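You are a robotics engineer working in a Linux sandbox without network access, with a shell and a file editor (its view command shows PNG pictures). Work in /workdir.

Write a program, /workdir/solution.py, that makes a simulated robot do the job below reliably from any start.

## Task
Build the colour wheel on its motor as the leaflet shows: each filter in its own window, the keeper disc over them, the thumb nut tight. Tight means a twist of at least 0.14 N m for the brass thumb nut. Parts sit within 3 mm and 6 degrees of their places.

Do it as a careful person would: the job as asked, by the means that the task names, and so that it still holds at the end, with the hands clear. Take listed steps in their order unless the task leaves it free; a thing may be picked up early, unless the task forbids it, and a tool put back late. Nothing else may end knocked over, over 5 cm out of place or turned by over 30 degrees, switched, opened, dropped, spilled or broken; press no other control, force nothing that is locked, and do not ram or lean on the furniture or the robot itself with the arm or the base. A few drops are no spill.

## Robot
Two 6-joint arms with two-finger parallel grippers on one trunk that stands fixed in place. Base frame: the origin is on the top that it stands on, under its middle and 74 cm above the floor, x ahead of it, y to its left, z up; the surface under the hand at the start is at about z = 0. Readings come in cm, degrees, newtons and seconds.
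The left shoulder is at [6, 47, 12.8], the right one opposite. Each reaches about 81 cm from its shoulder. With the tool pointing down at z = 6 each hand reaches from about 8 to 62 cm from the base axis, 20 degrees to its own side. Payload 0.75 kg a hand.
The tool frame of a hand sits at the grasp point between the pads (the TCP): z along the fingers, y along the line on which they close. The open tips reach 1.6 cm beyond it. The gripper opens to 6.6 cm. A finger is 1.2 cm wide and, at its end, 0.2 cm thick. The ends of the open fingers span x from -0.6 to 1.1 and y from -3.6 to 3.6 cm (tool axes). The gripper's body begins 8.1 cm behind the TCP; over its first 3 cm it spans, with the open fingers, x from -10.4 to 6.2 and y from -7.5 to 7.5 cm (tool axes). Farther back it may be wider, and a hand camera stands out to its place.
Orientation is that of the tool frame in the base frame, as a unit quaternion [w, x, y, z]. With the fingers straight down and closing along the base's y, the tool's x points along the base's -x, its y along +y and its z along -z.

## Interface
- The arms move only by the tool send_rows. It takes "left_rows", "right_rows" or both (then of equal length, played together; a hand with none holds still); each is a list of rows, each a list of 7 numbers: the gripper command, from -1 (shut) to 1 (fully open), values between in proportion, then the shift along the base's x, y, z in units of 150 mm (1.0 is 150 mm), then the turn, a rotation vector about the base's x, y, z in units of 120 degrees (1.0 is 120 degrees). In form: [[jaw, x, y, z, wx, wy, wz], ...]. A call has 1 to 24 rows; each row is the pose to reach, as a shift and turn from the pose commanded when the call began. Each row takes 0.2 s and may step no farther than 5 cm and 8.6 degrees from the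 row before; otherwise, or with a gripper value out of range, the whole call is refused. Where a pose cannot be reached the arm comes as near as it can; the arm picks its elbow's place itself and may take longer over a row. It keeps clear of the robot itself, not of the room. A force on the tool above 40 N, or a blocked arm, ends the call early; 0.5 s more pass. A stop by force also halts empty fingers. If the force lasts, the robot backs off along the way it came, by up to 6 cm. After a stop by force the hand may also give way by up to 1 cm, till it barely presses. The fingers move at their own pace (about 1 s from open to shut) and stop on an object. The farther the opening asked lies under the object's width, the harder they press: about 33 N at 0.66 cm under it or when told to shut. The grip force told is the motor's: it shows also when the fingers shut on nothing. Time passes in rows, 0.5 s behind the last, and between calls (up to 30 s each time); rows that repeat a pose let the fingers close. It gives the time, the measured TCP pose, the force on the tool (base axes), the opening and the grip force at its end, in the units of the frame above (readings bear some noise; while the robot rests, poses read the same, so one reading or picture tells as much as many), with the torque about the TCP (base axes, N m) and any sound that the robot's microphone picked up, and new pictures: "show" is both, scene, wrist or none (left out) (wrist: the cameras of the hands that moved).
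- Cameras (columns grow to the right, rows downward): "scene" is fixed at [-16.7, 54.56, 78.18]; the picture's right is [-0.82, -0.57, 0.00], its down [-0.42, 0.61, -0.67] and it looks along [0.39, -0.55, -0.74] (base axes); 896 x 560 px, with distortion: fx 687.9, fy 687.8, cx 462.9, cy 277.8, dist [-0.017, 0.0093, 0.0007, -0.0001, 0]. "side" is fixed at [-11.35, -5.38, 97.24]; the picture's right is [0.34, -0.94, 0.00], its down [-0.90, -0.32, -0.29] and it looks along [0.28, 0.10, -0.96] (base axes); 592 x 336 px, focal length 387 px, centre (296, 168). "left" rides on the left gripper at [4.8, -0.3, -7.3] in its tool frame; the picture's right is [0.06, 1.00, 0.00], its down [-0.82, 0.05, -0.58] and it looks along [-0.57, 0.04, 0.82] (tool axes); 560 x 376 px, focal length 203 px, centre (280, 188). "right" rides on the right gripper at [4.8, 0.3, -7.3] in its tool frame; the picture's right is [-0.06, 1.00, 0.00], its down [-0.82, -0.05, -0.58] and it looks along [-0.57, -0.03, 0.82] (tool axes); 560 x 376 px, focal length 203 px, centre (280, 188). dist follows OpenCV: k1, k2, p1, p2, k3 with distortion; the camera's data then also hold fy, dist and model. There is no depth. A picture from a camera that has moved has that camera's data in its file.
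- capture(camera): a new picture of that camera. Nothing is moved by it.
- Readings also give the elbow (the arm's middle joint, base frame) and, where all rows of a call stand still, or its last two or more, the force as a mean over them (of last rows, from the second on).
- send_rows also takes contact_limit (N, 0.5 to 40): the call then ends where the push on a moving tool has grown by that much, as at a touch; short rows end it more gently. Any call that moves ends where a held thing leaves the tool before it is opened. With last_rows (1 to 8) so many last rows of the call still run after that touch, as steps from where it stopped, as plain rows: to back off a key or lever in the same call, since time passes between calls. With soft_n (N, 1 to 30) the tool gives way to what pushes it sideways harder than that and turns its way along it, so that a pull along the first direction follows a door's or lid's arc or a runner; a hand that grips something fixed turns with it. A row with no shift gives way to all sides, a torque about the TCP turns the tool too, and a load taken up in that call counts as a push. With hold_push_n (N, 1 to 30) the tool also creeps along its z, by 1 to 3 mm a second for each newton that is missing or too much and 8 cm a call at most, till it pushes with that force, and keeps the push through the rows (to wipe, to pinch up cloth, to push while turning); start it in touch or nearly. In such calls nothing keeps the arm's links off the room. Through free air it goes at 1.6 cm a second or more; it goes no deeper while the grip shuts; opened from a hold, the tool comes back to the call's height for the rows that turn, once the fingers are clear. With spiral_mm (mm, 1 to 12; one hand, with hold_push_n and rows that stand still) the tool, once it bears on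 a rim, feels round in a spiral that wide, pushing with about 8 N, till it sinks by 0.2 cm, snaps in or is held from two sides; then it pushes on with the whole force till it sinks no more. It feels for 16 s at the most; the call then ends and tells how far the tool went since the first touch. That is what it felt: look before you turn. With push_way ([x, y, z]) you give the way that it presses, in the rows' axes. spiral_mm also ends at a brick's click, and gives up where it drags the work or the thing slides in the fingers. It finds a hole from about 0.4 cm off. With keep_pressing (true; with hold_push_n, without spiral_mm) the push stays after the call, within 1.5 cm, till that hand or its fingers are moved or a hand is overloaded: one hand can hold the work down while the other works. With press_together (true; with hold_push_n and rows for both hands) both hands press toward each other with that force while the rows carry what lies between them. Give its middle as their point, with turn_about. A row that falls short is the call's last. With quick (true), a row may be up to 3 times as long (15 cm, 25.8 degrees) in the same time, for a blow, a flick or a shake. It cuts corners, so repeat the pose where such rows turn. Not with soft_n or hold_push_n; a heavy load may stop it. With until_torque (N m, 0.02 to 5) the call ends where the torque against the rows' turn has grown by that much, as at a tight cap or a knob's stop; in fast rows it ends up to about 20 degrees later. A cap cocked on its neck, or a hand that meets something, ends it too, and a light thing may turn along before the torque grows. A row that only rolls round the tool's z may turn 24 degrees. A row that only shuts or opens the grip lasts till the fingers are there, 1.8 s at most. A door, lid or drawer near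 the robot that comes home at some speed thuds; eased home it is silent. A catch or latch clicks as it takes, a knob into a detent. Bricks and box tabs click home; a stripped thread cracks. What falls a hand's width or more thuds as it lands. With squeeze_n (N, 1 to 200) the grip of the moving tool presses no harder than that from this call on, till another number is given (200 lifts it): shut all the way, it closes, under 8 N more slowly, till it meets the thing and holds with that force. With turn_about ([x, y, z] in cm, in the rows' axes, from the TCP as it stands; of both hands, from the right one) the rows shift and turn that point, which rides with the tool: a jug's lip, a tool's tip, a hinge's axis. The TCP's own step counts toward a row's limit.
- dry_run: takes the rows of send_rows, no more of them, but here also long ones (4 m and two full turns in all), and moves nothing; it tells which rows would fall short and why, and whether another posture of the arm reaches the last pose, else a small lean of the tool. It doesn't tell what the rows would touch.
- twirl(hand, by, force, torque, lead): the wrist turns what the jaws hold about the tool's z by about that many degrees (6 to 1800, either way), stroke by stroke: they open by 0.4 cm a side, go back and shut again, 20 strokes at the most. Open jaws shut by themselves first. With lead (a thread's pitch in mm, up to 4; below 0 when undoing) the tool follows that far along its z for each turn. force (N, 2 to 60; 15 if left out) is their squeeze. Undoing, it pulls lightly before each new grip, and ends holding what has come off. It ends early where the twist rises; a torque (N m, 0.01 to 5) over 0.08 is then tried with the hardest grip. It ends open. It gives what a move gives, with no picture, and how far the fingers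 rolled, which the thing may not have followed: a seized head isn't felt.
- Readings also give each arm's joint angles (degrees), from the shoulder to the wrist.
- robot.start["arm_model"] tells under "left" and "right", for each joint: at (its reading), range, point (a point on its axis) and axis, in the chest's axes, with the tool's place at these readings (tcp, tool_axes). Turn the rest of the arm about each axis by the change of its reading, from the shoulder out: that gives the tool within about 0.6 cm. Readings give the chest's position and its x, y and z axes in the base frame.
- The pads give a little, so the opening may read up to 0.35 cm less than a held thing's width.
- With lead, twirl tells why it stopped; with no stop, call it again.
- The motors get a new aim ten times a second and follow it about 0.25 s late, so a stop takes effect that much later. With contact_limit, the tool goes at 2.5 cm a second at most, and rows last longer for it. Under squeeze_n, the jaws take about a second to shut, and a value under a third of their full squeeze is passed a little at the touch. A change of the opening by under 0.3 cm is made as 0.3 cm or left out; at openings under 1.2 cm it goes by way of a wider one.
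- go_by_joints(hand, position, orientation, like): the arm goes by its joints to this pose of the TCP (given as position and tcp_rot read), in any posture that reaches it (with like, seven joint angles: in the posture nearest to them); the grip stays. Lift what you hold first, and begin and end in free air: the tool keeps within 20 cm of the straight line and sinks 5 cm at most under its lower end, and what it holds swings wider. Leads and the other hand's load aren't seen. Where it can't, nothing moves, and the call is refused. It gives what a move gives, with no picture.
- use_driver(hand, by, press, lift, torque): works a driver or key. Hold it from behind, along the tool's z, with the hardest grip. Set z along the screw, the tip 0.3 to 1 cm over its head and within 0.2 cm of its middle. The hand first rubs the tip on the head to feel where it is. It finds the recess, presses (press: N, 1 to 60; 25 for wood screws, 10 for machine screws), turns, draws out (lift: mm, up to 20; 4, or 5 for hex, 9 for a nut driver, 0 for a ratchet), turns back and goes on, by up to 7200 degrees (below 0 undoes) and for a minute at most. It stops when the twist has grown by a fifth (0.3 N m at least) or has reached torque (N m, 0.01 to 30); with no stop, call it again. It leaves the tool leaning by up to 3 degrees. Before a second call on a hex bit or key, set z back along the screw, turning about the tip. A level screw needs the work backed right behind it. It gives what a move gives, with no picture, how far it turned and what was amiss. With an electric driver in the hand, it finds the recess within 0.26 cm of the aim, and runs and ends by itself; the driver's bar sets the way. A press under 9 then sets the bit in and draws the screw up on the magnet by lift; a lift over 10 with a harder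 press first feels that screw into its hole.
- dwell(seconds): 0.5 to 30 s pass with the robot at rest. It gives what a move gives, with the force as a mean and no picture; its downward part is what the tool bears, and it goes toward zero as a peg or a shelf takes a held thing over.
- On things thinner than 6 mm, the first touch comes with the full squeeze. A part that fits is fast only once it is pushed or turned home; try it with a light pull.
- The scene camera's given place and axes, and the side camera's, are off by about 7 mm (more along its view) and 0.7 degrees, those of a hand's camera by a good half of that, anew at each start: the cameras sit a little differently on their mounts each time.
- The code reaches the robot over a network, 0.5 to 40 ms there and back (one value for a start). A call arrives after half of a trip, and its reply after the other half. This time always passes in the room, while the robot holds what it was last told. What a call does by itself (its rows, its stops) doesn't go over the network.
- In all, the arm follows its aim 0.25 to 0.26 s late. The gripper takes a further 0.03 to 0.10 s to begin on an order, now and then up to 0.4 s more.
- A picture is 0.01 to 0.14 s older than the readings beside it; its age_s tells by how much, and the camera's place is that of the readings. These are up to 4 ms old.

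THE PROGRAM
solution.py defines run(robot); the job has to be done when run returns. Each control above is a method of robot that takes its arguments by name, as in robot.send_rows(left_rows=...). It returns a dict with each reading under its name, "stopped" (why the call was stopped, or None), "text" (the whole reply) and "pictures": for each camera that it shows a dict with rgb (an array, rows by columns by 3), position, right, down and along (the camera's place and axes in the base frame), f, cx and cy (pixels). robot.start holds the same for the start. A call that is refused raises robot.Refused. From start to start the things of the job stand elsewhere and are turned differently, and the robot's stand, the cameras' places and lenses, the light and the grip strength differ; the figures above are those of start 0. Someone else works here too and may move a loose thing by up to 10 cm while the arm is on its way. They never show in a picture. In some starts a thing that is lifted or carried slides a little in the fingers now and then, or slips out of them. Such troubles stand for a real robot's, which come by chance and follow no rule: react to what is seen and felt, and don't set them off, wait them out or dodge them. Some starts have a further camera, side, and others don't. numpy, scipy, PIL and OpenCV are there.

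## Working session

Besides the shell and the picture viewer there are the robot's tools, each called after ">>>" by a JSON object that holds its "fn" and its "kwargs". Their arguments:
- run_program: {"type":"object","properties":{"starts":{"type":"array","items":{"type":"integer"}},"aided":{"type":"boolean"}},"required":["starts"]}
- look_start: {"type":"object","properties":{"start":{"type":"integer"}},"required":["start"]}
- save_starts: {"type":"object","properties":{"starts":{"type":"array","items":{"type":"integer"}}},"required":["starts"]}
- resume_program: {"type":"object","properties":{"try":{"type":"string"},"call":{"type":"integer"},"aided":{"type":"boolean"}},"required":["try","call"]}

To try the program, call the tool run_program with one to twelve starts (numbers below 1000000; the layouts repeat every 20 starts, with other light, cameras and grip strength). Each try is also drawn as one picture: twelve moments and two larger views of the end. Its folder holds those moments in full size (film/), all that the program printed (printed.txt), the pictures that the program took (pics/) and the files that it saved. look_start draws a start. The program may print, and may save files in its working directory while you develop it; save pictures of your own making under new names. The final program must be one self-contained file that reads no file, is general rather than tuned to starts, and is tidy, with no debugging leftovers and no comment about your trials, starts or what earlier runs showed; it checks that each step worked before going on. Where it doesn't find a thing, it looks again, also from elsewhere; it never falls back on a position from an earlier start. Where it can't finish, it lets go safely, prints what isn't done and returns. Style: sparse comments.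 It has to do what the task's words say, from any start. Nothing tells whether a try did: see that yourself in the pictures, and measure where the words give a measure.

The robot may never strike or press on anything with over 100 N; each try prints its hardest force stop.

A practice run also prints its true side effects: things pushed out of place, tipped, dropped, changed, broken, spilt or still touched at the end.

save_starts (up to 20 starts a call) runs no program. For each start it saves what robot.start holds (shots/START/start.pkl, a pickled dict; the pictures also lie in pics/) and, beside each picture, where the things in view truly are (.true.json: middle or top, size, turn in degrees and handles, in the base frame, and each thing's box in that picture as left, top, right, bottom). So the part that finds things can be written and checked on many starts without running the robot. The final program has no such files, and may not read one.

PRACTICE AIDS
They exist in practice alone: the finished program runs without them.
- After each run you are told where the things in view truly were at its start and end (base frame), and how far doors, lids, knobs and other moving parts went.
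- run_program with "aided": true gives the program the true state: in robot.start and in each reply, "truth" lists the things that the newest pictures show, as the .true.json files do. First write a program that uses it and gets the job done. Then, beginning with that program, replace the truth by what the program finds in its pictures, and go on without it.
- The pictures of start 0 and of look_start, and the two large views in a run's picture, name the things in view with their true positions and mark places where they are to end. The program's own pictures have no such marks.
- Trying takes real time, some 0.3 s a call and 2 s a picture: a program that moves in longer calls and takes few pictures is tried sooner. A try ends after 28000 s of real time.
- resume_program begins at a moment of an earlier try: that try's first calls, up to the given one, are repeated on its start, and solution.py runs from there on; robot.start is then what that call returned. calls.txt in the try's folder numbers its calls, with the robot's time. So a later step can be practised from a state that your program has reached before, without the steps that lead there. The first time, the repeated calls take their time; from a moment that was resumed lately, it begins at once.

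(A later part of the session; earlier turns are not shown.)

```bash
cd /workdir; cat dev/src/c_arm.py
```

```text
# ---------------------------------------------------------------- arms

OPEN = 6.6


class Arm:
    """One arm, with a model that turns its readings into true poses."""

    JOINTS = [0, 1, 3, 4, 5, 6]
    # how far the joints trail their aims: by friction, and per N m of load by friction and sag
    FRICTION = np.radians([.15, .15, .44, .23, .22, .17])
    LOAD_FRICTION = np.radians([0, .095, 0, 0, 0, 0])
    SAG = np.radians([0, -.16, -.13, 0, 0, 0])
    # joint offsets, sag per N m, base pose, camera pose
    SPREAD = np.r_[[.04] * 6, [.008] * 6, 3., 3., .3, [.008] * 3, [.08] * 3, [.005] * 3]
    REACH = 58.6

    def __init__(self, robot, name):
        self.robot, self.name = robot, name
        start, model = robot.start, robot.start['arm_model'][name]
        chest = frame(start['chest position'], np.array(start['chest axes']).T)
        self.zero = np.radians(model['at'])[self.JOINTS]
        self.points = apply(chest, np.array(model['point'])[self.JOINTS])
        axes = np.array(model['axis'])[self.JOINTS] @ chest[:3, :3].T
        self.axes = axes / norm(axes, axis=1)[:, None]
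        self.twists = np.zeros((6, 4, 4))
        for twist, axis, point in zip(self.twists, self.axes, self.points):
            twist[:3, :3], twist[:3, 3] = np.cross(np.eye(3), axis), np.cross(point, axis)
        self.home = chest @ frame(model['tcp'], Rotation.from_matrix(np.array(model['tool_axes']).T).as_matrix())
        self.shoulder = self.points[1]
        self.upper_length, self.fore_length, self.wrist_length = norm(
            np.diff([*self.points[[1, 2, 4]], self.home[:3, 3]], axis=0), axis=1)
        self.roll_sense = -np.sign(self.axes[5] @ self.home[:3, 2])
        self.errors, self.sightings, self.mount = np.zeros(24), [], np.eye(4)
        self.slack, self.droop, self.jaw = np.zeros(6), np.zeros(6), 1.
        self.read(start)
        upright_hand = frame(rotation=tool_axes(heading(self.reading), 0))
        self.add_droop(gap(upright_hand, self.command(self.q))[3:].clip(-.03, .03))

    def chain(self, q):
        """Nominal tool pose, Jacobian and joint points."""
        d = (q - self.zero)[:, None, None]
        links = np.eye(4) + np.sin(d) * self.twists + (1 - np.cos(d)) * self.twists @ self.twists
        for i in range(1, 6):
            links[i] = links[i - 1] @ links[i]
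        axes = np.einsum('ijk,ik->ij', links[:, :3, :3], self.axes)
        points = np.einsum('ijk,ik->ij', links[:, :3, :3], self.points) + links[:, :3, 3]
        tool = links[5] @ self.home
        return tool, np.vstack([np.cross(axes, tool[:3, 3] - points).T, axes.T]), points

    def weight(self, q):
        """Rough torque of the arm's own weight on each joint."""
        tool, jacobian, points = self.chain(q)
        masses = np.array([0, .8, .35, .4, .12, .6])
        centres = np.vstack([(points[:5] + points[1:]) / 2, apply(tool, (-1, 0, -9))])
        levers = np.triu(masses * np.ones((6, 1)))[..., None] * (centres - points[:, None])
        return (np.cross(levers.sum(1), (0, 0, -.098)) * jacobian[3:].T).sum(1)

    def true(self, q, errors=None, weight=None):
        errors = self.errors if errors is None else errors
        weight = self.weight(q) if weight is None else weight
        tool, jacobian, _ = self.chain(q + errors[:6] + errors[6:12] * weight)
        return frame(self.points[1]) @ nudge(errors[12:18]) @ frame(-self.points[1]) @ tool, jacobian

    def solve(self, pose, q):
        for _ in range(12):
            tool, jacobian = self.true(q)
            miss = gap(pose, tool)
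            if norm(miss[:3]) + 20 * norm(miss[3:]) < .003:
                break
            change = np.linalg.solve(jacobian.T @ jacobian + 1e-5 * np.eye(6), jacobian.T @ miss)
            q = q + change / max(1, np.abs(change).max() / .3)
            q[2] = max(q[2], .12)
        return q

    def read(self, reply):
        w, x, y, z = reply[self.name + '_tcp_rot']
        self.reading = frame(reply[self.name + '_position'], Rotation.from_quat([x, y, z, w]).as_matrix())
        self.width = reply[self.name + '_width']
        self.torque = -self.reading[:3, 2] @ reply[self.name + '_ft_torque']
        q = np.radians(reply[self.name + '_joint angles'])[self.JOINTS]
        tool, jacobian, _ = self.chain(q)
        trust = np.repeat([1 / .007, 1 / .0006], 3) ** 2
        self.q = q + np.linalg.solve(jacobian.T * trust @ jacobian + np.eye(6) / .0005 ** 2,
                                     jacobian.T * trust @ gap(self.reading, tool))
        self.pose = self.true(self.q)[0]

    def camera(self, seen_from, tool, errors):
        return tool @ seen_from @ self.mount @ nudge(errors[18:])

    def look(self, cover=True):
        picture = self.robot.capture(camera=self.name)['pictures'][self.name]
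        self.seen_from = inv(self.reading) @ camera_pose(picture)
        view = View(picture, self.camera(self.seen_from, self.pose, self.errors))
        if cover:
            view.cover_fingers(view.pose @ inv(self.seen_from @ self.mount), self.width)
        return view

    def learn(self, camera):
        """Fits the model to all true camera poses so far, of which this is the latest."""
        self.sightings.append((self.q, self.weight(self.q), self.seen_from, camera))
        noise = np.repeat([.04, .002], 3)

        def misses(x):
            errors = x * self.SPREAD
            terms = [x]
            for q, weight, seen_from, measured in self.sightings:
                expected = self.camera(seen_from, self.true(q, errors, weight)[0], errors)
                miss = gap(expected @ inv(seen_from), measured @ inv(seen_from)) / noise
                terms.append(miss / (1 + miss @ miss / 25) ** .25)
            return np.concatenate(terms)

        self.errors = least_squares(misses, self.errors / self.SPREAD, method='lm', xtol=1e-3).x * self.SPREAD
        self.pose, self.shoulder = self.true(self.q)[0], self.points[1] + self.errors[12:15]

    def wrist(self, poses):
        return poses[..., :3, 3] - self.wrist_length * poses[..., :3, 2] - self.shoulder

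    def bearing(self, poses):
        wrist = self.wrist(poses)
        return np.degrees(np.arctan2(wrist[..., 1], wrist[..., 0]))

    def twist(self, poses):
        """Heading of the hand from the arm's plane, in degrees."""
        return wrap(heading(poses) - self.bearing(poses))

    def stretch(self, poses):
        return norm(self.wrist(poses), axis=-1)

    def wrist_angles(self, poses):
        """Bend and roll of the wrist, in degrees."""
        out, stretch = unit(self.wrist(poses)), self.stretch(poses)[:, None]
        cos = np.clip((self.fore_length ** 2 + stretch ** 2 - self.upper_length ** 2)
                      / (2 * self.fore_length * stretch), -1, 1)
        forearm = cos * out - np.sqrt(1 - cos ** 2) * unit((0, 0, 1) - out[:, 2:] * out)
        x, y, z = np.einsum('ni,nij->jn', forearm, poses[:, :3, :3])
        return np.degrees(np.arctan2(np.hypot(x, y), z)), np.degrees(np.arctan2(y, -x))

    def add_droop(self, rotation):
        """The hand hangs a little askew of its command; the wrist's aims allow for that."""
        self.droop[3:] += np.linalg.solve(self.chain(self.q)[1][3:, 3:], rotation)

    def friction(self, q):
        return self.FRICTION + self.LOAD_FRICTION * np.abs(self.weight(q))

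    def command(self, aim):
        return self.chain(aim + self.SAG * self.weight(aim) + self.droop)[0]

    def send(self, aims, free=True, **options):
        """Commands the joint aims in turn; returns whether a rising torque ended that."""
        aims = list(aims)
        while aims:
            aim, rows = self.q + self.slack, []
            origin = pose = self.command(aim)
            while aims and len(rows) < 20:
                step = gap(self.command(aims[0]), pose)
                parts = np.ceil(max(norm(step[:3]) / 4.2, np.degrees(norm(step[3:])) / 7.6))
                aim = aim + (aims[0] - aim) / parts if parts > 1 else aims.pop(0)
                pose = self.command(aim)
                step = gap(pose, origin)
                rows.append([self.jaw, *map(float, step[:3] / 15), *map(float, np.degrees(step[3:]) / 120)])
            reply = self.robot.send_rows(**{self.name + '_rows': rows}, **options)
            self.read(reply)
            if reply['stopped'] or np.abs(aim - self.q).max() > .12:
                self.resume()
                if 'until_torque' in options and 'torque' in (reply['stopped'] or ''):
                    return True
                raise Trouble(reply['stopped'] or f'the {self.name} arm falls short of its aim')
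            self.slack = aim - self.q
            if free:
                limit = 1.2 * self.friction(self.q)
                excess = self.slack - np.clip(self.slack, -limit, limit)
                self.slack -= excess
                self.add_droop(self.chain(self.q)[1][3:] @ excess)
        return False

    def resume(self):
        """After a stop the commanded pose is the measured one."""
        self.slack = -self.SAG * self.weight(self.q) - self.droop

    def drive(self, joints, free=True, rest=1, **options):
        """Runs through joint angles, each joint led by as much as its friction holds it back."""
        aims, q, lead = [], self.q, np.zeros(6)
        for goal in joints:
            full = np.sign(goal - q) * self.friction(goal)
            lead = lead + (full - lead) * np.minimum(np.abs(goal - q) / .002, 1)
            aims.append(goal + lead)
            q = goal
        return self.send(aims + aims[-1:] * rest, free, **options)

    def follow(self, poses, **options):
        joints = [self.q]
        for pose in poses:
            joints.append(self.solve(pose, joints[-1]))
        return self.drive(joints[1:], **options)

    def straight(self, goal, pace=1.5, **options):
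        step = gap(goal, self.pose)
        count = int(max(norm(step[:3]) / pace, np.degrees(norm(step[3:])) / 6)) + 1
        return self.follow([frame(self.pose[:3, 3] + t * step[:3], turn(t * step[3:]) @ self.pose[:3, :3])
                            for t in np.arange(1, count + 1) / count], **options)

    def settle(self, goal, within=.1, height=.15, tries=7):
        for _ in range(tries):
            miss = gap(goal, self.pose)
            level = abs(miss[2]) < height
            if norm(miss[:2]) < within and level and norm(miss[3:]) < .015:
                break
            self.drive([self.solve(raised(goal, -miss[2] * level), self.q)], rest=0)

    def steer(self, point, target):
        """Turns of waist, shoulder and wrist that bring a point of the tool to the target, and their levers."""
        jacobian = self.true(self.q)[1]
        levers = (jacobian[:3] + np.cross(jacobian[3:].T, self.pose[:3, :3] @ point).T) * (1, 1, 0, 0, 1, 0)
        return np.linalg.pinv(levers) @ (target - apply(self.pose, point)), norm(levers, axis=0)

    def aim(self, point, target, within=.04):
        """Joints move in jerks, so as few as possible set the point where the shoulder alone leads on."""
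        for count in range(16):
            turns, levers = self.steer(point, target)
            turns *= (np.abs(turns * levers) > within + .003 * count) * (1, 0, 0, 0, 1, 0)
            if not turns.any():
                break
            self.drive([self.q + turns], rest=0)

    def sink(self, point, target):
        turns, levers = self.steer(point, target)
        shares = np.linspace(0, 1, int(abs(turns[1] * levers[1]) / .2) + 2)[1:, None]
        self.drive(self.q + shares * turns * (0, 1, 0, 0, 0, 0), free=False)

    def stir(self, point, centre, radius):
        spots = [centre + yawed(a) @ (radius, 0, 0) for a in range(0, 720, 45)] + [centre]
        self.drive([self.q + self.steer(point, spot)[0] * (1, 0, 0, 0, 1, 0) for spot in spots], free=False)

    def relax(self):
        self.send([self.q], free=False)

    def roll(self, degrees, lead=0., **options):
        """Rolls the hand clockwise, and lets it sink by the lead in each turn."""
        step = np.linalg.solve(self.chain(self.q)[1], (0, 0, -degrees * lead / 360, 0, 0, 0))
        step[5] -= self.roll_sense * np.radians(degrees)
        shares = np.linspace(0, 1, int(abs(degrees) / 7.2) + 2)[1:, None]
        return self.send(self.q + self.slack + shares * step, free=False, **options)

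    def open(self):
        if self.width < OPEN - .3:
            self.grip(OPEN)

    def grip(self, width):
        self.jaw = float(np.clip(width / 3.3 - 1, -1, 1))
        self.send([self.q + self.slack] * 2, free=False)
```

```bash
cd /workdir; cat dev/src/d_room.py dev/src/e_station.py
```

```text
# ---------------------------------------------------------------- room and routes

def hand_points(width):
    """Points on the fingers, the camera and the gripper's body, in the tool frame."""
    outer, inner = finger_corners(width, (0, .4, .8, 1.4, 2.2, 3.2, 4.4, 5.6, 7, 8.4))
    back = np.c_[inner[:, 0], outer[:, 1:]]
    finger = np.vstack([outer, inner, back, (outer + back) / 2, (3 * back + outer) / 4])
    rim = outline([(-10.4, -7.5, 0), (6.2, -7.5, 0), (6.2, 7.5, 0), (-10.4, 7.5, 0)], 9)[:, :3]
    return np.vstack([finger, finger * (1, -1, 1), rim - (0, 0, 8.1), rim - (0, 0, 14),
                      [(x, y, -6) for x in (3, 6.5) for y in (-2.2, 0, 2.2)]])


def hull_points(shape):
    return np.vstack([ring(share * r, z, 8 + int(3 * r))[:, :3]
                      for r, low, top in shape.solids for share, z in ((1, low), (.6, low), (1, top))])


class Room:
    """Where things are, and how far a hand keeps from them."""

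    # centre of the top and radius of the trunk's pieces and the arms' bases, with a margin
    TRUNK = (((0, 0, 5), 7.8), ((0, 0, 12), 6.5), ((0, 0, 200), 4.8), ((6, 47, 16), 11), ((6, -47, 16), 11))

    def __init__(self):
        self.base, self.plate, self.leaflet = np.eye(4), None, None
        self.parts, self.mounted = {}, set()

    def anchor(self, left, right):
        """Places the trunk by the measured shoulders."""
        across = left - right
        self.base = flat(*(left + right)[:2] / 2, np.degrees(np.arctan2(-across[0], across[1]))) @ flat(-6, 0)

    def axle(self, z):
        """A level pose on the shaft, as near as the topmost mounted part tells."""
        for name in ('keeper', 'wheel'):
            if name in self.mounted:
                return flat(*apply(self.parts[name], (0, 0, 1))[:2], heading(self.parts[name]), z)
        return raised(self.plate, z)

    def seat(self, name):
        if name in WINDOWS:
            return self.parts['wheel'] @ frame((*window_centre(name), DISC_TOP - PLUG))
        return self.axle(SEAT_HEIGHTS[name])

    def sits(self, name, pose):
        miss = inv(self.seat(name)) @ pose
        return (norm(miss[:2, 3]) < .3 and abs(miss[2, 3] - .08) < .3 and tilt(miss) < 6
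                and (name != 'wheel' or abs(heading(miss)) < 10))

    def blockers(self, *skip):
        solids = [s for name, pose in self.parts.items() if name not in skip for s in solids_of(SHAPES[name], pose, .1)]
        return solids + solids_of(PLATE, self.plate)[1:]

    def vacant(self, places, name):
        """Whether the part's middle could be at each of these places."""
        apart = [norm((places - apply(pose, (0, 0, 1))) * (1, 1, .4), axis=-1) > 1.8
                 for other, pose in self.parts.items() if other != name and other in HUES]
        return np.all([self.tall_clearance(places[..., None, :]) > .5] + apart, 0)

    def overhung(self, point):
        return 'wheel' in self.mounted and point[2] < COLLAR_TOP and norm((point - self.plate[:3, 3])[:2]) < 9

    def unrest(self, name, pose):
        """How far the part would hover, or lie sunk into the table or deeper than a window."""
        points = apply(pose, hull_points(SHAPES[name]))
        table, things = points[:, 2].min(), self.low_clearance(points, name)
        return max(min(table, things), -table, -things - PLUG)

    def free_spots(self, name, shoulders):
        """Places on the table with room for the part, those nearest to both arms first."""
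        spots, size = Chart([], (24, 0), (24, 30), 2).places(0).reshape(-1, 1, 3), SHAPES[name].solids[0][0]
        spots = spots[(self.low_clearance(spots, name) > size + 2.5) & (self.tall_clearance(spots) > size + 6)]
        return [frame(spot) for spot in spots[np.argsort(norm(spots - shoulders, axis=2).max(1)), 0]]

    def pillars(self, skip=None):
        """The low things as pillars: centre of the top, radius, length, lean."""
        found = [(pose, (0, 0, top), r, top - low)
                 for name, pose in self.parts.items() if name != skip for r, low, top in SHAPES[name].solids]
        if self.plate is not None:
            found += [(self.plate, (0, 0, top), r, top) for r, _, top in PLATE.solids] + [(self.plate, POST_MARK, 1, 5)]
        return [(*apply(pose, top), r, length, *pose[:2, 2]) for pose, top, r, length in found]

    @staticmethod
    def distances(points, pillars):
        """How far each point is beside, above and below each pillar."""
        x, y, top, radius, length, lean_x, lean_y = np.reshape(pillars, (-1, 7)).T
        x, y = points[..., :1] - x, points[..., 1:2] - y
        above = points[..., 2:] - top + lean_x * x + lean_y * y
        return np.hypot(x, y) - radius, above, -above - length

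    def low_clearance(self, points, skip=None):
        clear = np.max(self.distances(points, self.pillars(skip)), 0).min(-1, initial=9)
        if self.plate is not None:
            clear = np.minimum(clear, (np.abs(apply(inv(self.plate), points)) - (9, 8.5, .8)).max(-1))
        return clear.min(-1)

    def tall_clearance(self, points):
        trunk = [(*apply(self.base, top), r, 300, 0, 0) for top, r in self.TRUNK]
        clear = np.max(self.distances(points, trunk), 0).min(-1)
        if self.leaflet is not None:
            x, y, z = np.moveaxis(apply(inv(self.leaflet), points), -1, 0)
            board = np.max([.5 * z - .866 * x + .1, np.abs(y) - 21, z - 26.6, x - 20], 0)
            clear = np.minimum(clear, board)
        return clear.min(-1)

    def strain(self, arm, poses, width, skip=None, rise=0):
        """How awkward each tool pose is; infinite if it, or that pose drawn back, is out of reach or hits something."""
        points = carry(poses, hand_points(width))
        low = np.minimum(self.low_clearance(points, skip), 2 * points[..., 2].min(-1))
        tall, stretch, (bend, roll) = self.tall_clearance(points), arm.stretch(poses), arm.wrist_angles(poses)
        cost = (6 * np.maximum(.9 - low, 0) ** 2 + .3 * np.maximum(3.5 - tall, 0) ** 2
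                + .3 * np.maximum(stretch - 56, 0) ** 2 + .5 * (roll / 130) ** 4)
        fine = ((low > .05) & (tall > .5) & (stretch < arm.REACH) & (stretch > 20)
                & (bend > 22) & (bend < 118) & (np.abs(roll) < 158) & (np.abs(arm.twist(poses)) < 160))
        if rise and fine.any():
            fine[fine] = np.isfinite(self.strain(arm, backed(poses[fine], rise), width, skip))
        return np.where(fine, cost, np.inf)

    def route(self, arm, goal, points, skip=None):
        """Tool poses to the goal: over the low things and around the tall ones."""
        start = arm.pose
        roll = arm.roll_sense * np.degrees(arm.q[5])
        twists = roll + wrap(arm.twist(start) - roll), arm.twist(goal)
        rests = [yawed(-heading(pose)) @ pose[:3, :3] for pose in (start, goal)]
        swing = Rotation.from_matrix(rests[1] @ rests[0].T).as_rotvec()
        detours = [(0, 0, 0)] + [yawed(a) @ (r, 0, 0) for r in (5, 10, 16) for a in range(0, 360, 45)]
        best = None
        for detour in detours:
            for begin, end in ((0, 1), (0, .5), (.5, 1), (.3, .7)):
                turning = max(abs(twists[1] - twists[0]), np.degrees(norm(swing))) / (end - begin)
                count = int(max((norm(gap(goal, start)[:3]) + 2 * norm(detour)) / 3, turning / 7)) + 2
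                poses = np.tile(np.eye(4), (count + 1, 1, 1))
                for pose, t in zip(poses, np.linspace(0, 1, count + 1)):
                    s = np.clip((t - begin) / (end - begin), 0, 1)
                    pose[:3, 3] = start[:3, 3] + t * (goal - start)[:3, 3] + np.sin(np.pi * t) * np.array(detour)
                    pose[:3, :3] = turn(s * swing) @ rests[0]
                    for _ in range(3):
                        more = wrap(twists[0] + s * (twists[1] - twists[0]) - arm.twist(pose))
                        pose[:3, :3] = yawed(more) @ pose[:3, :3]
                poses[:, 2, 3] += self.hurdles(poses, points, skip)
                tall = self.tall_clearance(carry(poses, points))
                flaw = (max(min(2.5, tall[0], tall[-1]) - tall.min(), 0)
                        + max(arm.stretch(poses).max() - max(arm.REACH + 1, arm.stretch(start)), 0))
                if best is None or flaw < best[0] - .1:
                    best = flaw, poses
                if flaw < .2:
                    return [*best[1], goal]
        return [*best[1], goal]

    def hurdles(self, poses, points, skip):
        """How far each pose has to rise to pass over the low things."""
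        beside, above, _ = self.distances(carry(poses, points), self.pillars(skip))
        need = np.where(beside < 1.5, 1.5 - above, 0).max((1, 2), initial=0)
        apart = norm(poses[:, None, :2, 3] - poses[:, :2, 3], axis=2)
        return np.maximum(need - .7 * np.maximum(apart - 3, 0), 0).max(1)


def grasp_pose(shape, place, yaw, lean):
    """Tool pose with the pads' ends on the thing's grip; yaw and lean count from its axis."""
    axes = tipped(leaning(place), tilt(place)) @ tool_axes(yaw, lean)
    cos, sin = np.cos(np.radians(lean)), np.sin(np.radians(lean))
    height = shape.grip[1] - .6 + np.copysign(.45 * abs(cos) + .5 * abs(sin) - .3, cos)
    return frame(apply(place, (0, 0, height)) - axes @ (0 if shape is NUT else .3, 0, 1.15), axes)


def lies_low(poses):
    return tilt(poses) < 141


def backed(poses, distance):
    """Tool poses drawn back: upward in the plane of the pads, or along the fingers if they lie low."""
    closing, poses = poses[..., :3, 1], poses.copy()
    upward = unit((0, 0, 1) - closing[..., 2:] * closing)
    poses[..., :3, 3] += distance * np.where(lies_low(poses)[..., None], -poses[..., :3, 2], upward)
    return poses


def viewpoint(target, distance, yaw, lean):
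    """Tool pose whose camera has the target in the clear upper half of its picture."""
    axes = tool_axes(yaw, lean)
    return frame(np.asarray(target) - axes @ (4.8 - .21 * distance, 0, distance - 7.3), axes)


# ---------------------------------------------------------------- looking around

TABLE = (28, 0), (38, 52)


def leanings(limit, step):
    """Rotations that spread the z axis evenly, up to that far from upright."""
    return [tipped(bearing, lean) for lean in np.arange(0, limit + 1, step) for bearing in
            np.linspace(0, 360, int(360 * np.sin(np.radians(lean)) / step) + 1, endpoint=False)]


class Station:
    """The two arms, and what their cameras make out."""

    def __init__(self, robot):
        self.room, self.views = Room(), []
        self.arms = [Arm(robot, 'left'), Arm(robot, 'right')]

    def travel(self, arm, goal, load=(), skip=None):
        for other in self.arms:
            if other is not arm and norm(other.pose[:2, 3] - other.shoulder[:2]) > 24:
                self.park(other)
        arm.follow(self.room.route(arm, goal, np.vstack([hand_points(arm.width), *load]), skip))

    def park(self, arm):
        side = np.sign(arm.shoulder[1])
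        goal = frame((*arm.shoulder[:2] + (19, -6 * side), 20), tool_axes(-15 * side, 0))
        arm.follow(self.room.route(arm, goal, hand_points(arm.width)))

    def gaze(self, arm, target, distance, twists=(0, 45, -45, 90, -90), leans=(0, 12, 24)):
        """Views of a point: one, at the first twist and lean if that will do, or none."""
        target = np.array([*target, 0.][:3])
        outward = np.degrees(np.arctan2(*(target - arm.shoulder)[1::-1]))
        options = np.array([(twist, lean, back) for twist in twists for lean in leans for back in range(0, 13, 2)])
        poses = np.array([viewpoint(target - back * yawed(outward)[:, 0], distance, outward + twist, lean)
                          for twist, lean, back in options])
        cost = self.room.strain(arm, poses, OPEN) + np.abs(options - options[0]) @ (.003, .04, .3)
        if not np.isfinite(cost.min()):
            return []
        self.travel(arm, poses[cost.argmin()])
        return [arm.look()]

    def circle(self, target, distance, low=False):
        """Views of a point from three sides; low ones, which reach under the wheel, are taken by both arms."""
        arms = sorted(self.arms, key=lambda a: norm(target - a.shoulder) + .2 * norm(target - a.pose[:3, 3]))
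        views, step, leans = [], 60 if low else 105, (40, 32, 24) if low else (10, 0, 20, -10)
        for arm in arms[:1 + low]:
            arm.open()
            for twist in (-step, 0, step):
                views += self.gaze(arm, target, distance, twist + np.array([0, 20, -20, 45, -45]), leans)
        return views

    def sweep(self, arm, spots):
        """Views of the table at (radius, bearing toward the other arm) around an arm."""
        return [view for radius, bearing in spots for view in
                self.gaze(arm, (arm.shoulder + yawed(-np.sign(arm.shoulder[1]) * bearing) @ (radius, 0, 0))[:2], 32)]

    @staticmethod
    def calibrate_fingers(arm):
        sightings = []
        for width in (3., OPEN):
            arm.grip(width)
            view = arm.look(cover=False)
            view.pose = frame(rotation=arm.seen_from[:3, :3])
            sightings.append((view, Shape(finger_edges(arm.width) - (*arm.seen_from[:3, 3], 0, 0, 0), [], None)))
        found = fit(sightings, np.eye(4), (.4, .4, .4, .4, .4, .4), (22, 16, 12, 8, 5, 3, 2, 2))
        note('fingers', sightings=sightings, found=found)
        if found.share > .6:
            arm.mount = inv(view.pose) @ inv(found.pose) @ view.pose

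    def sight_plate(self, arm, view):
        plate, doubt = self.room.plate, 4 if arm.sightings else 9
        chart, yaws = Chart([view], plate[:2, 3], doubt, .3), heading(plate) + np.arange(-doubt, doubt + 1) * 2
        for _, guess in chart.peaks(chart.match(PLATE, yaws, blur=1.5), yaws, 3):
            found = fit_plate(view, guess)
            note('plate', sightings=[(view, PLATE)], found=found)
            if found.share > .65 and found.count > 60:
                view.pose = plate @ inv(found.pose) @ view.pose
                view.jaws = None
                arm.learn(view.pose)
                self.views.append(view)
                return

    def find_plate(self, arm):
        yaws = np.arange(0, 180, 3)
        for spot in ((24, 0), (24, -14), (24, 14), (38, 0), (38, -20), (14, -20)):
            for view in self.gaze(arm, spot, 32, leans=(10, 20)):
                chart = Chart([view], spot, 20, .4)
                guesses = chart.peaks(chart.match(PLATE, yaws, blur=1.2), yaws, 3)
                found = max((fit_plate(view, guess @ flat(0, 0, yaw)) for _, guess in guesses for yaw in (0, 90)),
                            key=merit)
                note('find plate', sightings=[(view, PLATE)], found=found)
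                if found.share > .8 and found.count > 90:
                    self.room.plate = upright(found.pose)
                    return self.sight_plate(arm, view)
        raise Trouble('the motor plate is not to be seen')

    def orient_plate(self, views):
        """The plate looks alike from both ends but for the red mark on its index post."""
        def redness(plate):
            return Chart(views, apply(plate, POST_MARK), .3, .1).colour('red', POST_MARK[2], 0).mean()

        note('marks', a=redness(self.room.plate), b=redness(self.room.plate @ flat(0, 0, 180)))
        self.room.plate = max((self.room.plate @ flat(0, 0, yaw) for yaw in (0, 180)), key=redness)

    def calibrate(self, arm):
        for distance, twist, lean in ((30, 0, 20), (26, -75, 0), (22, -140, -10), (24, -40, 20), (24, 0, 0),
                                      (26, 75, 0), (22, 140, -10), (24, 40, 20), (21, 0, 8)):
            for view in self.gaze(arm, self.room.plate[:2, 3], distance, [twist], [lean]):
                self.sight_plate(arm, view)
        if len(arm.sightings) < 3:
            raise Trouble(f'the {arm.name} camera cannot make out the motor plate')

    def find_leaflet(self):
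        chart, yaws = Chart(self.views, (40, 0), (36, 45), .5), np.arange(-90, 91, 2.5)
        score, guess = chart.peaks(chart.spots(LEAFLET_SPOTS, yaws), yaws)[0]
        if score > .35:
            found = fit([(view, LEAFLET) for view in self.views], guess, (1, 1, .1, .3, .3, 3), (6, 4, 3, 2, 2))
            self.room.leaflet = upright(found.pose)
        note('leaflet', score=score, at=guess[:2, 3])

    def traces(self, views, name):
        """(score, pose) of the likeliest places of a part that stands on the table, the best first."""
        shape, chart, found = SHAPES[name], Chart(views, *TABLE, .3), []
        yaws = np.arange(0, 40, 8) if name == 'wheel' else (0,)
        free = self.room.vacant(chart.places(1), name) & (self.room.low_clearance(chart.places(0)[..., None, :]) > -.1)
        coarse = chart.stain(name) if name in HUES else chart.match(shape, yaws)
        for _, guess in chart.peaks(coarse * free, yaws, 3):
            fine = Chart(views, guess[:2, 3], 1, .1)
            turns = heading(guess) + np.add.outer(np.arange(0, 360, 40), np.arange(-6, 7, 2)).ravel()
            turns = turns if name == 'wheel' else yaws
            score = fine.match(shape, turns)
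            found += fine.peaks((score + fine.stain(name)) / 2 - .12 if name in HUES else score, turns)
        found.sort(key=lambda trace: -trace[0])
        note('seek ' + name, scores=[f[0] for f in found], at=found[0][1][:2, 3], yaw=heading(found[0][1]))
        return found

    def survey(self):
        for arm in self.arms:
            self.park(arm)
            self.calibrate_fingers(arm)
        self.find_plate(self.arms[1])
        for arm in self.arms[::-1]:
            self.calibrate(arm)
            self.find_leaflet()
            self.views += self.sweep(arm, ((46, 40), (42, 15), (26, 35), (28, 90)))
        self.orient_plate(self.views)
        self.room.anchor(*(arm.shoulder for arm in self.arms))
        for name in ('wheel', *FILTER_STEPS, 'keeper', 'nut'):
            score, pose = self.traces(self.views, name)[0]
            if score > .36:
                self.room.parts[name] = pose

    def sight_wheel(self, views, blockers=()):
        """Measures the mounted wheel, which has play on the shaft and rocks on its collar."""
        room, filters = self.room, self.room.mounted & set(WINDOWS)
        sightings = [(view, loaded_wheel(filters)) for view in views]
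        level, blockers = room.axle(COLLAR_TOP), room.blockers('wheel', *filters) + list(blockers)
        found = best_fit(sightings, [level @ flat(0, 0, yaw) for yaw in (0, -3, 3, -6, 6)],
                         (.15, .15, .04, .3, .3, 2), (7, 5, 3, 2), blockers)
        if found.share < .8:
            starts = cocked_poses(level, .15, 5)
            rocked = best_fit(sightings, starts, (.15, .15, .08, 3, 3, 3), (9, 6, 4, 3, 2), blockers)
            found = rocked if merit(rocked) > 1.2 * merit(found) else found
        note('sight wheel', sightings=sightings, found=found, blockers=blockers)
        if found.share > .42 and found.count > 15:
            room.parts['wheel'] = found.pose
            room.parts.update({name: room.seat(name) for name in filters})

    def seated(self, views, name):
        """Whether the views show the part in its seat."""
        sightings, blockers = [(view, SHAPES[name]) for view in views], self.room.blockers(name)
        seat = self.room.seat(name)
        found = best_fit(sightings, around(seat, .15), (.2, .2, .1, 2, 2, 3), blockers=blockers)
        if name in WINDOWS:
            cocked = best_fit(sightings, cocked_poses(seat, .3, 13), (.2, .2, .15, 4, 4, 3), blockers=blockers)
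            note('cocked', ratio=merit(cocked) / merit(found), tilt=tilt(cocked.pose))
            found = cocked if merit(cocked) > 1.15 * merit(found) else found
        note('check ' + name, sightings=sightings, found=found, blockers=blockers, off=(inv(seat) @ found.pose)[:3, 3])
        return found.share > (.65 if name in WINDOWS else .5) and found.count > 20 and self.room.sits(name, found.pose)

    def rummage_small(self, views, name, centre):
        """Whether a coloured part shows around that place, lying any way and at any height, and its best fit."""
        room, blockers = self.room, self.room.blockers(name)
        for view in views:
            for twin in (LOOKALIKES - {name}) & room.parts.keys() if name in LOOKALIKES else ():
                view.cover(view.project(apply(room.parts[twin], hull_points(SHAPES[twin]))), 2)
        chart = Chart(views, centre, 15, .3, blockers)
        stains = [chart.peaks(chart.stain(name, z) * room.vacant(chart.places(z + 1), name), z=z + 1)[0]
                  for z in np.arange(0, 10, .8)]
        middle = max(stains, key=lambda stain: stain[0])[1]
        sightings, blob = [(view, SHAPES[name]) for view in views], Blob(views, name, middle[:3, 3], blockers)
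        guesses = [middle @ frame(rotation=rotation) @ frame((0, 0, -1)) for rotation in leanings(180, 20)]
        guesses = guesses[:1] + sorted(guesses, key=blob.overlap)[-4:]
        guesses = [blob.fit(about(guess, (0, 0, 1.1), flip)) for guess in guesses for flip in (np.eye(3), DOWN)]
        guesses += [squared(guess) for guess in guesses]
        fits = [fit(sightings, guess, (.15, .15, .15, 2, 2, 2), (3, 2, 2), blockers) for guess in guesses]
        found = max(fits, key=lambda f: blob.overlap(f.pose) + .6 * f.share - .3 * room.unrest(name, f.pose)
                    + .1 * (f.pose[2, 3] < 3 and tilt(inv(squared(f.pose)) @ f.pose) < 6))
        note('rummage ' + name, sightings=sightings, found=found, blockers=blockers, all=True, overlap=blob.overlap(found.pose), unrest=room.unrest(name, found.pose))
        return blob.overlap(found.pose) > .6 and found.share > .36 and found.count > 70, found

    def rummage_disc(self, views, name, centre):
        """The same for the wheel or the keeper, which may lean on something."""
        shape, blockers = BLANK_WHEEL if name == 'wheel' else KEEPER, self.room.blockers(name)
        places = np.reshape([Chart([], centre, 12, .5).places(z) for z in np.arange(.8, 11)], (-1, 3))
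        guesses = scan(views, shape, places, [frame(rotation=r) @ frame((0, 0, -.8)) for r in leanings(36, 12)], .5)
        starts = [pose for _, pose in sorted(guesses, key=lambda guess: -guess[0])[:12]]
        found = best_fit([(view, shape) for view in views], starts, (.6, .6, .6, 12, 12, 5), (6, 4, 3, 2, 2), blockers)
        if name == 'wheel':
            starts = [found.pose @ flat(0, 0, yaw) for yaw in range(0, 360, 8)]
            found = best_fit([(view, WHEEL) for view in views], starts, (.3, .3, .3, 3, 3, 5), (5, 3, 2), blockers)
        note('rummage ' + name, sightings=[(view, SHAPES[name]) for view in views], found=found, blockers=blockers, all=True)
        return found.share > .55 and found.count > 70, found

    def leads(self, name, last):
        """Places at which to look for a part, and whether to look from low down."""
        if last is not None:
            yield np.array([*last[:2, 3], 1]), False
        if name in HUES:
            yield apply(self.room.plate, (0, 0, 2)), True
        views = []
        for arm in self.arms[::-1]:
            views += self.sweep(arm, ((50, 70), (46, 40), (42, 15), (26, 35), (28, 90), (44, 90)))
            yield from ((apply(pose, (0, 0, 1)), False) for score, pose in self.traces(views, name) if score > .2)
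        yield apply(self.room.plate, (0, 0, 5)), False

    def search(self, name):
        """Follows up each lead, first from afar and then from close by."""
        rummage, near = (self.rummage_small, 17) if name in HUES else (self.rummage_disc, 23)
        for centre, low in self.leads(name, self.room.parts.pop(name, None)):
            views = []
            for distance in (28, near):
                views += self.circle(centre, distance, low)
                if not views:
                    break
                if 'wheel' in self.room.mounted and norm(centre[:2] - self.room.plate[:2, 3]) < 16:
                    self.sight_wheel(views)
                sure, found = rummage(views, name, centre)
                if sure:
                    self.room.parts[name] = found.pose
                if found.share < .3:
                    break
                centre = apply(found.pose, (0, 0, .8))
                low = self.room.overhung(centre)
            if name in self.room.parts:
                return
        raise Missing(f'the {name} is not to be seen')
```

```bash
cd /workdir; cat dev/src/f_job.py
```

```text
# ---------------------------------------------------------------- the steps

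TORQUE = .14
Plan = namedtuple('Plan', 'cost yaw lean arm')


class Step:
    """Brings one part to its seat on the shaft."""

    leans = (0, 6, -6, 12, -12, 18, -18, 24, -24)
    yaws = np.arange(0, 360, 5)
    depth = .65

    def __init__(self, station, name):
        self.station, self.room, self.name, self.shape = station, station.room, name, SHAPES[name]
        self.jaws = 2 * self.shape.grip[0] + 1.3
        self.arm, self.held = None, None

    @property
    def seat(self):
        return self.room.seat(self.name)

    @property
    def mouth(self):
        """How high over its seat the part has to be led in."""
        return SHAFT_TOP - self.seat[2, 3]

    @property
    def carried(self):
        return self.arm.pose @ self.held

    def begun(self):
        """Whether the part is on the shaft already."""
        miss = inv(self.seat) @ self.room.parts[self.name]
        return norm(apply(miss, (0, 0, .7))[:2]) < .4 and miss[2, 3] < self.mouth - .3 and tilt(miss) < 20

    def rate(self, arm, place, yaws, lean, width, rise):
        poses = np.array([grasp_pose(self.shape, place, yaw, lean) for yaw in yaws])
        return self.room.strain(arm, poses, width, self.name, rise)

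    def plan(self, source, target=None, leans=None):
        """The best grasp with which an arm can take the part, and put it at the target."""
        yaws, best = np.arange(0, 360, 7.5), Plan(np.inf, 0, 0, None)
        for lean in leans or self.leans:
            for arm in self.station.arms if best.cost > abs(lean) / 9 else ():
                cost = self.rate(arm, source, yaws, lean, self.jaws, 2) + abs(lean) / 9
                if target is not None and np.isfinite(cost.min()):
                    put = self.rate(arm, target, yaws + heading(target) - heading(source), lean,
                                    self.jaws - .6, self.mouth + 1.4)
                    cost += put if self.name == 'wheel' else put.min()
                if cost.min() < best.cost:
                    best = Plan(cost.min(), yaws[cost.argmin()], lean, arm)
        return best

    def free_spots(self):
        return self.room.free_spots(self.name, [arm.shoulder for arm in self.station.arms])

    def next_move(self):
        """A grasp, and the spots on the table for the part if that grasp cannot bring it to its seat."""
        source = self.room.parts[self.name]
        best, spots = self.plan(source, self.seat), []
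        cost = best.cost - 3.5
        for spot in self.free_spots()[:24:2] if cost > 2.5 and not self.begun() else ():
            first = self.plan(source, spot, Step.leans)
            total = first.cost + self.plan(spot, self.seat).cost
            if total < cost:
                cost, best, spots = total, first, [spot]
        if not np.isfinite(cost):
            widest = 150 if self.name in HUES else 36
            best = self.plan(source, leans=sorted(range(-widest, widest + 1, 6), key=abs))
            spots = self.free_spots()[:60:4]
        if best.arm is None:
            raise Trouble(f'the {self.name} is out of reach')
        note('plan ' + self.name, cost=best.cost, yaw=best.yaw, lean=best.lean, arm=best.arm.name, spots=len(spots))
        return best, spots

    def locate(self, radius):
        """Measures the part from close by."""
        view, guess = self.arm.look(), self.room.parts[self.name]
        starts, spread, blockers = around(guess, .35), (.3, .3, .3, 3, 3, 3), self.room.blockers(self.name)
        if stands(guess):
            chart = Chart([view], guess[:2, 3], radius, .1)
            yaws = heading(guess) + (np.arange(-6, 7, 2) if self.name == 'wheel' else np.zeros(1))
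            score = chart.stain(self.name) if self.name in HUES else chart.match(self.shape, yaws)
            starts = around(chart.peaks(score, yaws)[0][1], .35) + around(upright(guess), .35)
            spread = .3, .3, .1, .4, .4, 3
        found = best_fit([(view, self.shape)], starts, spread, blockers=blockers)
        note('locate ' + self.name, sightings=[(view, self.shape)], found=found, blockers=blockers)
        if found.share < .5 or found.count < 20:
            raise Trouble(f'the {self.name} is not where it was')
        self.room.parts[self.name] = found.pose

    def grasp(self, plan):
        def goal(height):
            return backed(self.room.parts[self.name] @ hold, height)

        place = self.room.parts[self.name]
        hold = inv(place) @ grasp_pose(self.shape, place, plan.yaw, plan.lean)
        arm = self.arm = plan.arm
        arm.open()
        self.station.travel(arm, goal(4.5))
        self.locate(2)
        arm.jaw = self.jaws / 3.3 - 1
        arm.straight(goal(1.5), 1.)
        self.locate(1)
        arm.settle(goal(1.3), .25, .3)
        arm.straight(goal(.1), .4)
        arm.settle(goal(0), .15)
        note('grasp', miss=gap(arm.pose, goal(0)) * np.repeat([1, 57.3], 3))
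        self.close()
        self.held[1, 3] = 0

    def close(self):
        self.arm.grip(0)
        if abs(self.arm.width - 2 * self.shape.grip[0] + .15) > .4:
            raise Trouble(f'the grasp of the {self.name} missed')
        self.held = inv(self.arm.pose) @ self.room.parts[self.name]

    def check_hold(self):
        """Measures the part in the hand, where it may have slid; returns the view."""
        arm, view = self.arm, self.arm.look()
        sightings = [(view, self.shape)]
        found = best_fit(sightings, around(self.carried, .2), (.3, .3, .15, 1.2, 1.2, 3))
        if found.share < .72:
            starts = [arm.pose @ about(frame((x, 0, z)), (.3, 0, 1.15), turn((0, swing, 0))) @ self.held
                      for x in (-.3, 0, .3) for z in (0, .35, .7) for swing in (-.2, 0, .2)]
            slid = best_fit(sightings, starts, (.3, .3, .3, 5, 5, 4), (7, 5, 3, 2))
            found = slid if merit(slid) > 1.25 * merit(found) else found
        note('held ' + self.name, sightings=sightings, found=found, change=gap(inv(arm.pose) @ found.pose, self.held) * np.repeat([1, 57.3], 3), width=arm.width)
        if found.share < .45 or arm.width < 2:
            raise Trouble(f'the {self.name} is not in the hand as expected')
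        self.held = inv(arm.pose) @ found.pose
        return view

    def sight_seat(self, views, blockers=()):
        self.station.sight_wheel(views, blockers)

    def refresh(self):
        view = self.check_hold()
        self.sight_seat([view], solids_of(self.shape, self.carried, .15))

    def bring(self, goal):
        self.station.travel(self.arm, goal, apply(self.held, hull_points(self.shape)), self.name)

    def bring_over_seat(self):
        poses = np.array([self.seat @ flat(0, 0, yaw) @ inv(self.held) for yaw in self.yaws])
        cost = self.room.strain(self.arm, raised(poses, .3), self.jaws - .6, self.name, self.mouth + 1.1)
        if not np.isfinite(cost.min()):
            raise Trouble(f'the {self.arm.name} arm cannot put the {self.name} in its place')
        self.bring(raised(poses[cost.argmin()], self.mouth + 1.4))

    def resting(self, spot):
        """Cost and tool pose with the held part on that spot, as nearly upright as the hand can turn it."""
        poses = np.array([frame(rotation=tool_axes(yaw, lean))
                          for yaw in range(0, 360, 10) for lean in range(-54, 55, 6)])
        hull = carry(poses @ self.held, hull_points(self.shape))
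        poses[:, :3, 3] = spot[:3, 3] - np.c_[hull[..., :2].mean(1), hull[..., 2].min(1)]
        cost = self.room.strain(self.arm, poses, self.jaws, self.name, 2.5) + tilt(poses @ self.held) / 5
        return cost.min() + .03 * norm(spot[:2, 3] - self.arm.pose[:2, 3]), poses[cost.argmin()]

    def set_down(self, spots):
        cost, goal = min((self.resting(spot) for spot in spots), key=lambda option: option[0])
        note('set down ' + self.name, cost=cost, at=goal[:3, 3], lean=180 - tilt(goal), tilt=tilt(goal @ self.held))
        if not np.isfinite(cost):
            raise Trouble(f'there is no room to put the {self.name} down')
        self.bring(raised(goal, 2.5))
        self.arm.straight(raised(goal, .8), .6)
        self.arm.straight(raised(goal, -.2), .3, free=False)
        place = self.carried
        self.release(upright(place))
        if tilt(place) > 20:
            self.station.search(self.name)

    def aligned(self, target):
        """Tool pose that has the held part at the target, turned about its axis as it is now."""
        return target @ flat(0, 0, heading(inv(target) @ self.carried)) @ inv(self.held)

    def entered(self, mouth):
        return self.carried[2, 3] < mouth[2, 3] - self.depth / 2

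    def enter(self, mouth, shift=0.):
        """Leads the held part into a mouth that lies that high over its seat."""
        arm = self.arm
        for attempt in range(9):
            self.refresh()
            offset = yawed(137 * attempt) @ (.04 * (attempt > 1) * attempt ** .7, 0, 0)
            target = self.seat @ frame(offset + (shift, 0, mouth))
            above, point = raised(self.aligned(target), .4), self.held[:3, 3]
            arm.straight(above, .6)
            arm.settle(above, .2, .2, 3)
            arm.aim(point, target[:3, 3])
            note('above', miss=apply(arm.pose, point) - target[:3, 3], turn=np.degrees(gap(arm.pose, above)[3:]))
            arm.sink(point, target[:3, 3] - (0, 0, self.depth))
            note('below', miss=apply(arm.pose, point) - target[:3, 3])
            if self.entered(target):
                return
            arm.straight(raised(above, .3), .4)
        raise Trouble(f'the {self.name} does not go in')

    def insert(self):
        self.enter(self.mouth)

    def finish(self):
        goal = self.aligned(frame((*self.carried[:2, 3], self.seat[2, 3]), self.seat[:3, :3]))
        self.arm.straight(raised(goal, -.25), .3, free=False)
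        note('pressed', miss=self.carried[:3, 3] - self.seat[:3, 3])

    def release(self, place):
        self.room.parts[self.name], self.held = place, None
        self.arm.relax()
        self.arm.grip(self.jaws - .6)
        self.arm.straight(backed(self.arm.pose, 3), .8)

    def done(self):
        return self.room.sits(self.name, self.room.parts[self.name])

    def advance(self):
        """Brings the part to its seat, or to a place from which that can be reached."""
        plan, spots = self.next_move()
        self.grasp(plan)
        if not self.begun():
            self.arm.straight(backed(self.arm.pose, 5 if lies_low(self.arm.pose) else 2.5), .8)
            self.check_hold()
            if spots:
                return self.set_down(spots)
            self.bring_over_seat()
            self.insert()
        self.finish()
        self.release(self.seat)
        views = [self.arm.look()]
        self.sight_seat(views, solids_of(self.shape, self.seat, .15))
        if not self.station.seated(views, self.name):
            raise Trouble(f'the {self.name} does not sit in its place')
        self.room.parts[self.name] = self.seat

    def let_go(self):
        """Frees the hand; a part that is still in it is put on the table."""
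        arm = self.arm
        if self.held is not None:
            self.room.parts[self.name] = self.carried
            if arm.width > 2 and not self.begun():
                arm.straight(raised(arm.pose, 2), .6)
                return self.set_down(self.free_spots()[:60:4])
        self.held = None
        if 2 < arm.width < self.jaws - .8:
            arm.relax()
            arm.grip(self.jaws - .6)
        if arm.pose[2, 3] < 14:
            arm.straight(backed(arm.pose, 3), .8)

    def perform(self, lost=False):
        patience = 12
        while patience > 0:
            patience -= 1
            try:
                if lost and self.arm:
                    self.let_go()
                if lost or self.name not in self.room.parts:
                    self.station.search(self.name)
                lost = False
                if not self.done():
                    self.advance()
                if self.done():
                    return self.room.mounted.add(self.name)
            except Trouble as trouble:
                print(f'{self.name}: {trouble}')
                note('trouble ' + self.name, step=self)
                lost, patience = True, patience - 4 * isinstance(trouble, Missing)
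        raise Trouble(f'the {self.name} could not be mounted')


class WheelStep(Step):
    yaws = (0,)

    def sight_seat(self, views, blockers=()):
        """The wheel in the hand hides the plate, whose place is known from the survey."""

    def aligned(self, target):
        return target @ inv(self.held)

    def insert(self):
        """The round shaft is aimed at the middle of the D-shaped bore."""
        self.enter(self.mouth, -.11)

    def finish(self):
        self.enter(FLAT_TOP - COLLAR_TOP)
        super().finish()


class FilterStep(Step):
    mouth, depth = PLUG, .5

    def begun(self):
        return False

    def sunk(self):
        """The wheel gives way to a filter that meets the rim, so the depth is judged by eye."""
        self.refresh()
        note('depth', at=(inv(self.seat) @ self.carried)[:3, 3])
        return (inv(self.seat) @ self.carried)[2, 3] < PLUG - self.depth / 2

    def entered(self, mouth):
        """A filter on the rim is rubbed round, till the wheel swings up about it."""
        if self.sunk():
            return True
        point, lack = self.held[:3, 3], self.carried[2, 3] - mouth[2, 3] + self.depth
        if lack > .15:
            self.arm.sink(point, self.carried[:3, 3] - (0, 0, lack + .1))
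        self.arm.stir(point, np.array([*self.seat[:2, 3], self.carried[2, 3]]), .15)
        note('stirred', lack=lack, miss=self.carried[:3, 3] - mouth[:3, 3])
        return self.sunk()

    def finish(self):
        """Turns the wheel back to the middle of its play; the filter drops home by itself."""
        off = heading(inv(self.room.parts['wheel']) @ self.room.plate)
        if 2.5 < abs(off) < 12:
            turned = self.room.parts['wheel'] @ flat(0, 0, off + np.sign(off)) @ inv(self.room.parts['wheel'])
            self.arm.aim(self.held[:3, 3], (turned @ self.carried)[:3, 3], .08)


class NutStep(Step):
    leans = (0,)
    tight = False

    def done(self):
        return self.tight and super().done()

    def sight_seat(self, views, blockers=()):
        sightings, blockers = [(view, KEEPER) for view in views], self.room.blockers('keeper') + list(blockers)
        found = fit(sightings, self.room.parts['keeper'], (.15, .15, .04, .3, .3, 2), (7, 5, 3, 2, 2), blockers)
        note('sight keeper', sightings=sightings, found=found, blockers=blockers)
        if found.share > .5:
            self.room.parts['keeper'] = upright(found.pose, SEAT_HEIGHTS['keeper'])

    def stroke(self):
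        """Twists of the hand at the two ends of its free roll over the nut."""
        arm, twists = self.arm, np.arange(145, -136, -5)
        poses = np.array([grasp_pose(NUT, self.seat, yaw, 0) for yaw in twists + arm.bearing(arm.pose)])
        free = self.room.tall_clearance(carry(poses, hand_points(self.jaws))) > 1
        now = np.abs(twists - arm.twist(arm.pose)).argmin()
        runs = label(free | (np.arange(len(free)) == now))[0]
        return twists[runs == runs[now]][[0, -1]]

    def whereabouts(self):
        """The fingers may have crept down the nut, which itself sinks by less than a pitch in a stroke."""
        x, y, z = self.carried[:3, 3]
        return frame((x, y, max(z, self.room.parts['nut'][2, 3] - THREAD_LEAD)))

    def regrip(self, twist):
        """Lets the nut go, rolls back to that twist and takes it again."""
        arm, nut = self.arm, self.whereabouts()
        self.room.parts['nut'], self.held = nut, None
        arm.relax()
        arm.grip(self.jaws)
        arm.roll(arm.twist(arm.pose) - twist)
        view = arm.look()
        found = best_fit([(view, NUT)], around(nut, .3), (.3, .3, .1, .3, .3, 3))
        note('turned nut', sightings=[(view, NUT)], found=found, expected=nut[:3, 3])
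        if found.share < .5 or norm(gap(found.pose, nut)[:3]) > .7:
            raise Trouble('the nut is not where it was left')
        self.room.parts['nut'] = frame(found.pose[:3, 3])
        goal = raised(grasp_pose(NUT, self.room.parts['nut'], heading(arm.pose), 0), .2)
        for _ in range(3):
            arm.settle(goal, .2, .15, 3)
            arm.aim((0, 0, 1), apply(goal, (0, 0, 1)), .06)
            if abs(gap(goal, arm.pose)[2]) < .2:
                break
        note('regrip', miss=gap(arm.pose, goal)[:3])
        self.close()
        arm.relax()

    def bear_down(self):
        """A push on the nut keeps the loose plate from walking."""
        self.arm.sink(self.held[:3, 3], self.carried[:3, 3] - (0, 0, .5))

    def cinch(self, friction):
        """Turns on in small steps; returns the torque reached, less the wrist's friction."""
        torques = [0.]
        while len(torques) < 13 and np.mean(torques[-2:]) < 2 * TORQUE:
            self.arm.roll(2, THREAD_LEAD)
            torques.append(self.arm.torque - friction)
        note('cinch', torques=torques, friction=friction)
        return np.mean(torques[-2:])

    def finish(self):
        """Runs the nut down stroke by stroke, and tightens it."""
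        arm, (first, last), frictions = self.arm, self.stroke(), []
        for _ in range(12 + 2400 // max(first - last, 60)):
            self.bear_down()
            stopped = arm.roll(arm.twist(arm.pose) - last, THREAD_LEAD, until_torque=.1)
            height = self.whereabouts()[2, 3] - self.seat[2, 3]
            tips = apply(arm.pose, (0, 0, 1.6))[2] - self.seat[2, 3]
            note('stroke', stopped=stopped, torque=arm.torque, height=height, tips=tips, crept=height - self.carried[2, 3] + self.seat[2, 3])
            if not stopped:
                frictions.append(arm.torque)
            elif height < .3 < tips:
                self.bear_down()
                self.tight = self.cinch(np.clip(np.median(frictions or [.1]), .04, .15)) > TORQUE + .1
                if self.tight:
                    return
            self.regrip(first)
        raise Trouble('the nut does not get tight')


def steps(station):
    """The leaflet's steps; the filters are looked over once more before the keeper covers them."""
    yield WheelStep(station, 'wheel'), False
    for colour in FILTER_STEPS:
        yield FilterStep(station, colour), False
    views = station.circle(station.room.axle(6)[:3, 3], 22)
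    station.sight_wheel(views)
    for colour in [colour for colour in FILTER_STEPS if not station.seated(views, colour)]:
        station.room.mounted.remove(colour)
        yield FilterStep(station, colour), True
    yield Step(station, 'keeper'), False
    yield NutStep(station, 'nut'), False


def run(robot):
    station, step = Station(robot), None
    try:
        station.survey()
        for step, lost in steps(station):
            step.perform(lost)
        print('The colour wheel is built and its nut is tight.')
    except (Trouble, robot.Refused) as trouble:
        missing = [name for name in SHAPES if name not in station.room.mounted]
        print(f'Not finished: {trouble}. Not mounted: {", ".join(missing)}.')
        if step and step.arm:
            with suppress(Trouble, robot.Refused):
                step.let_go()
    for arm in station.arms:
        with suppress(Trouble, robot.Refused):
            station.park(arm)
```

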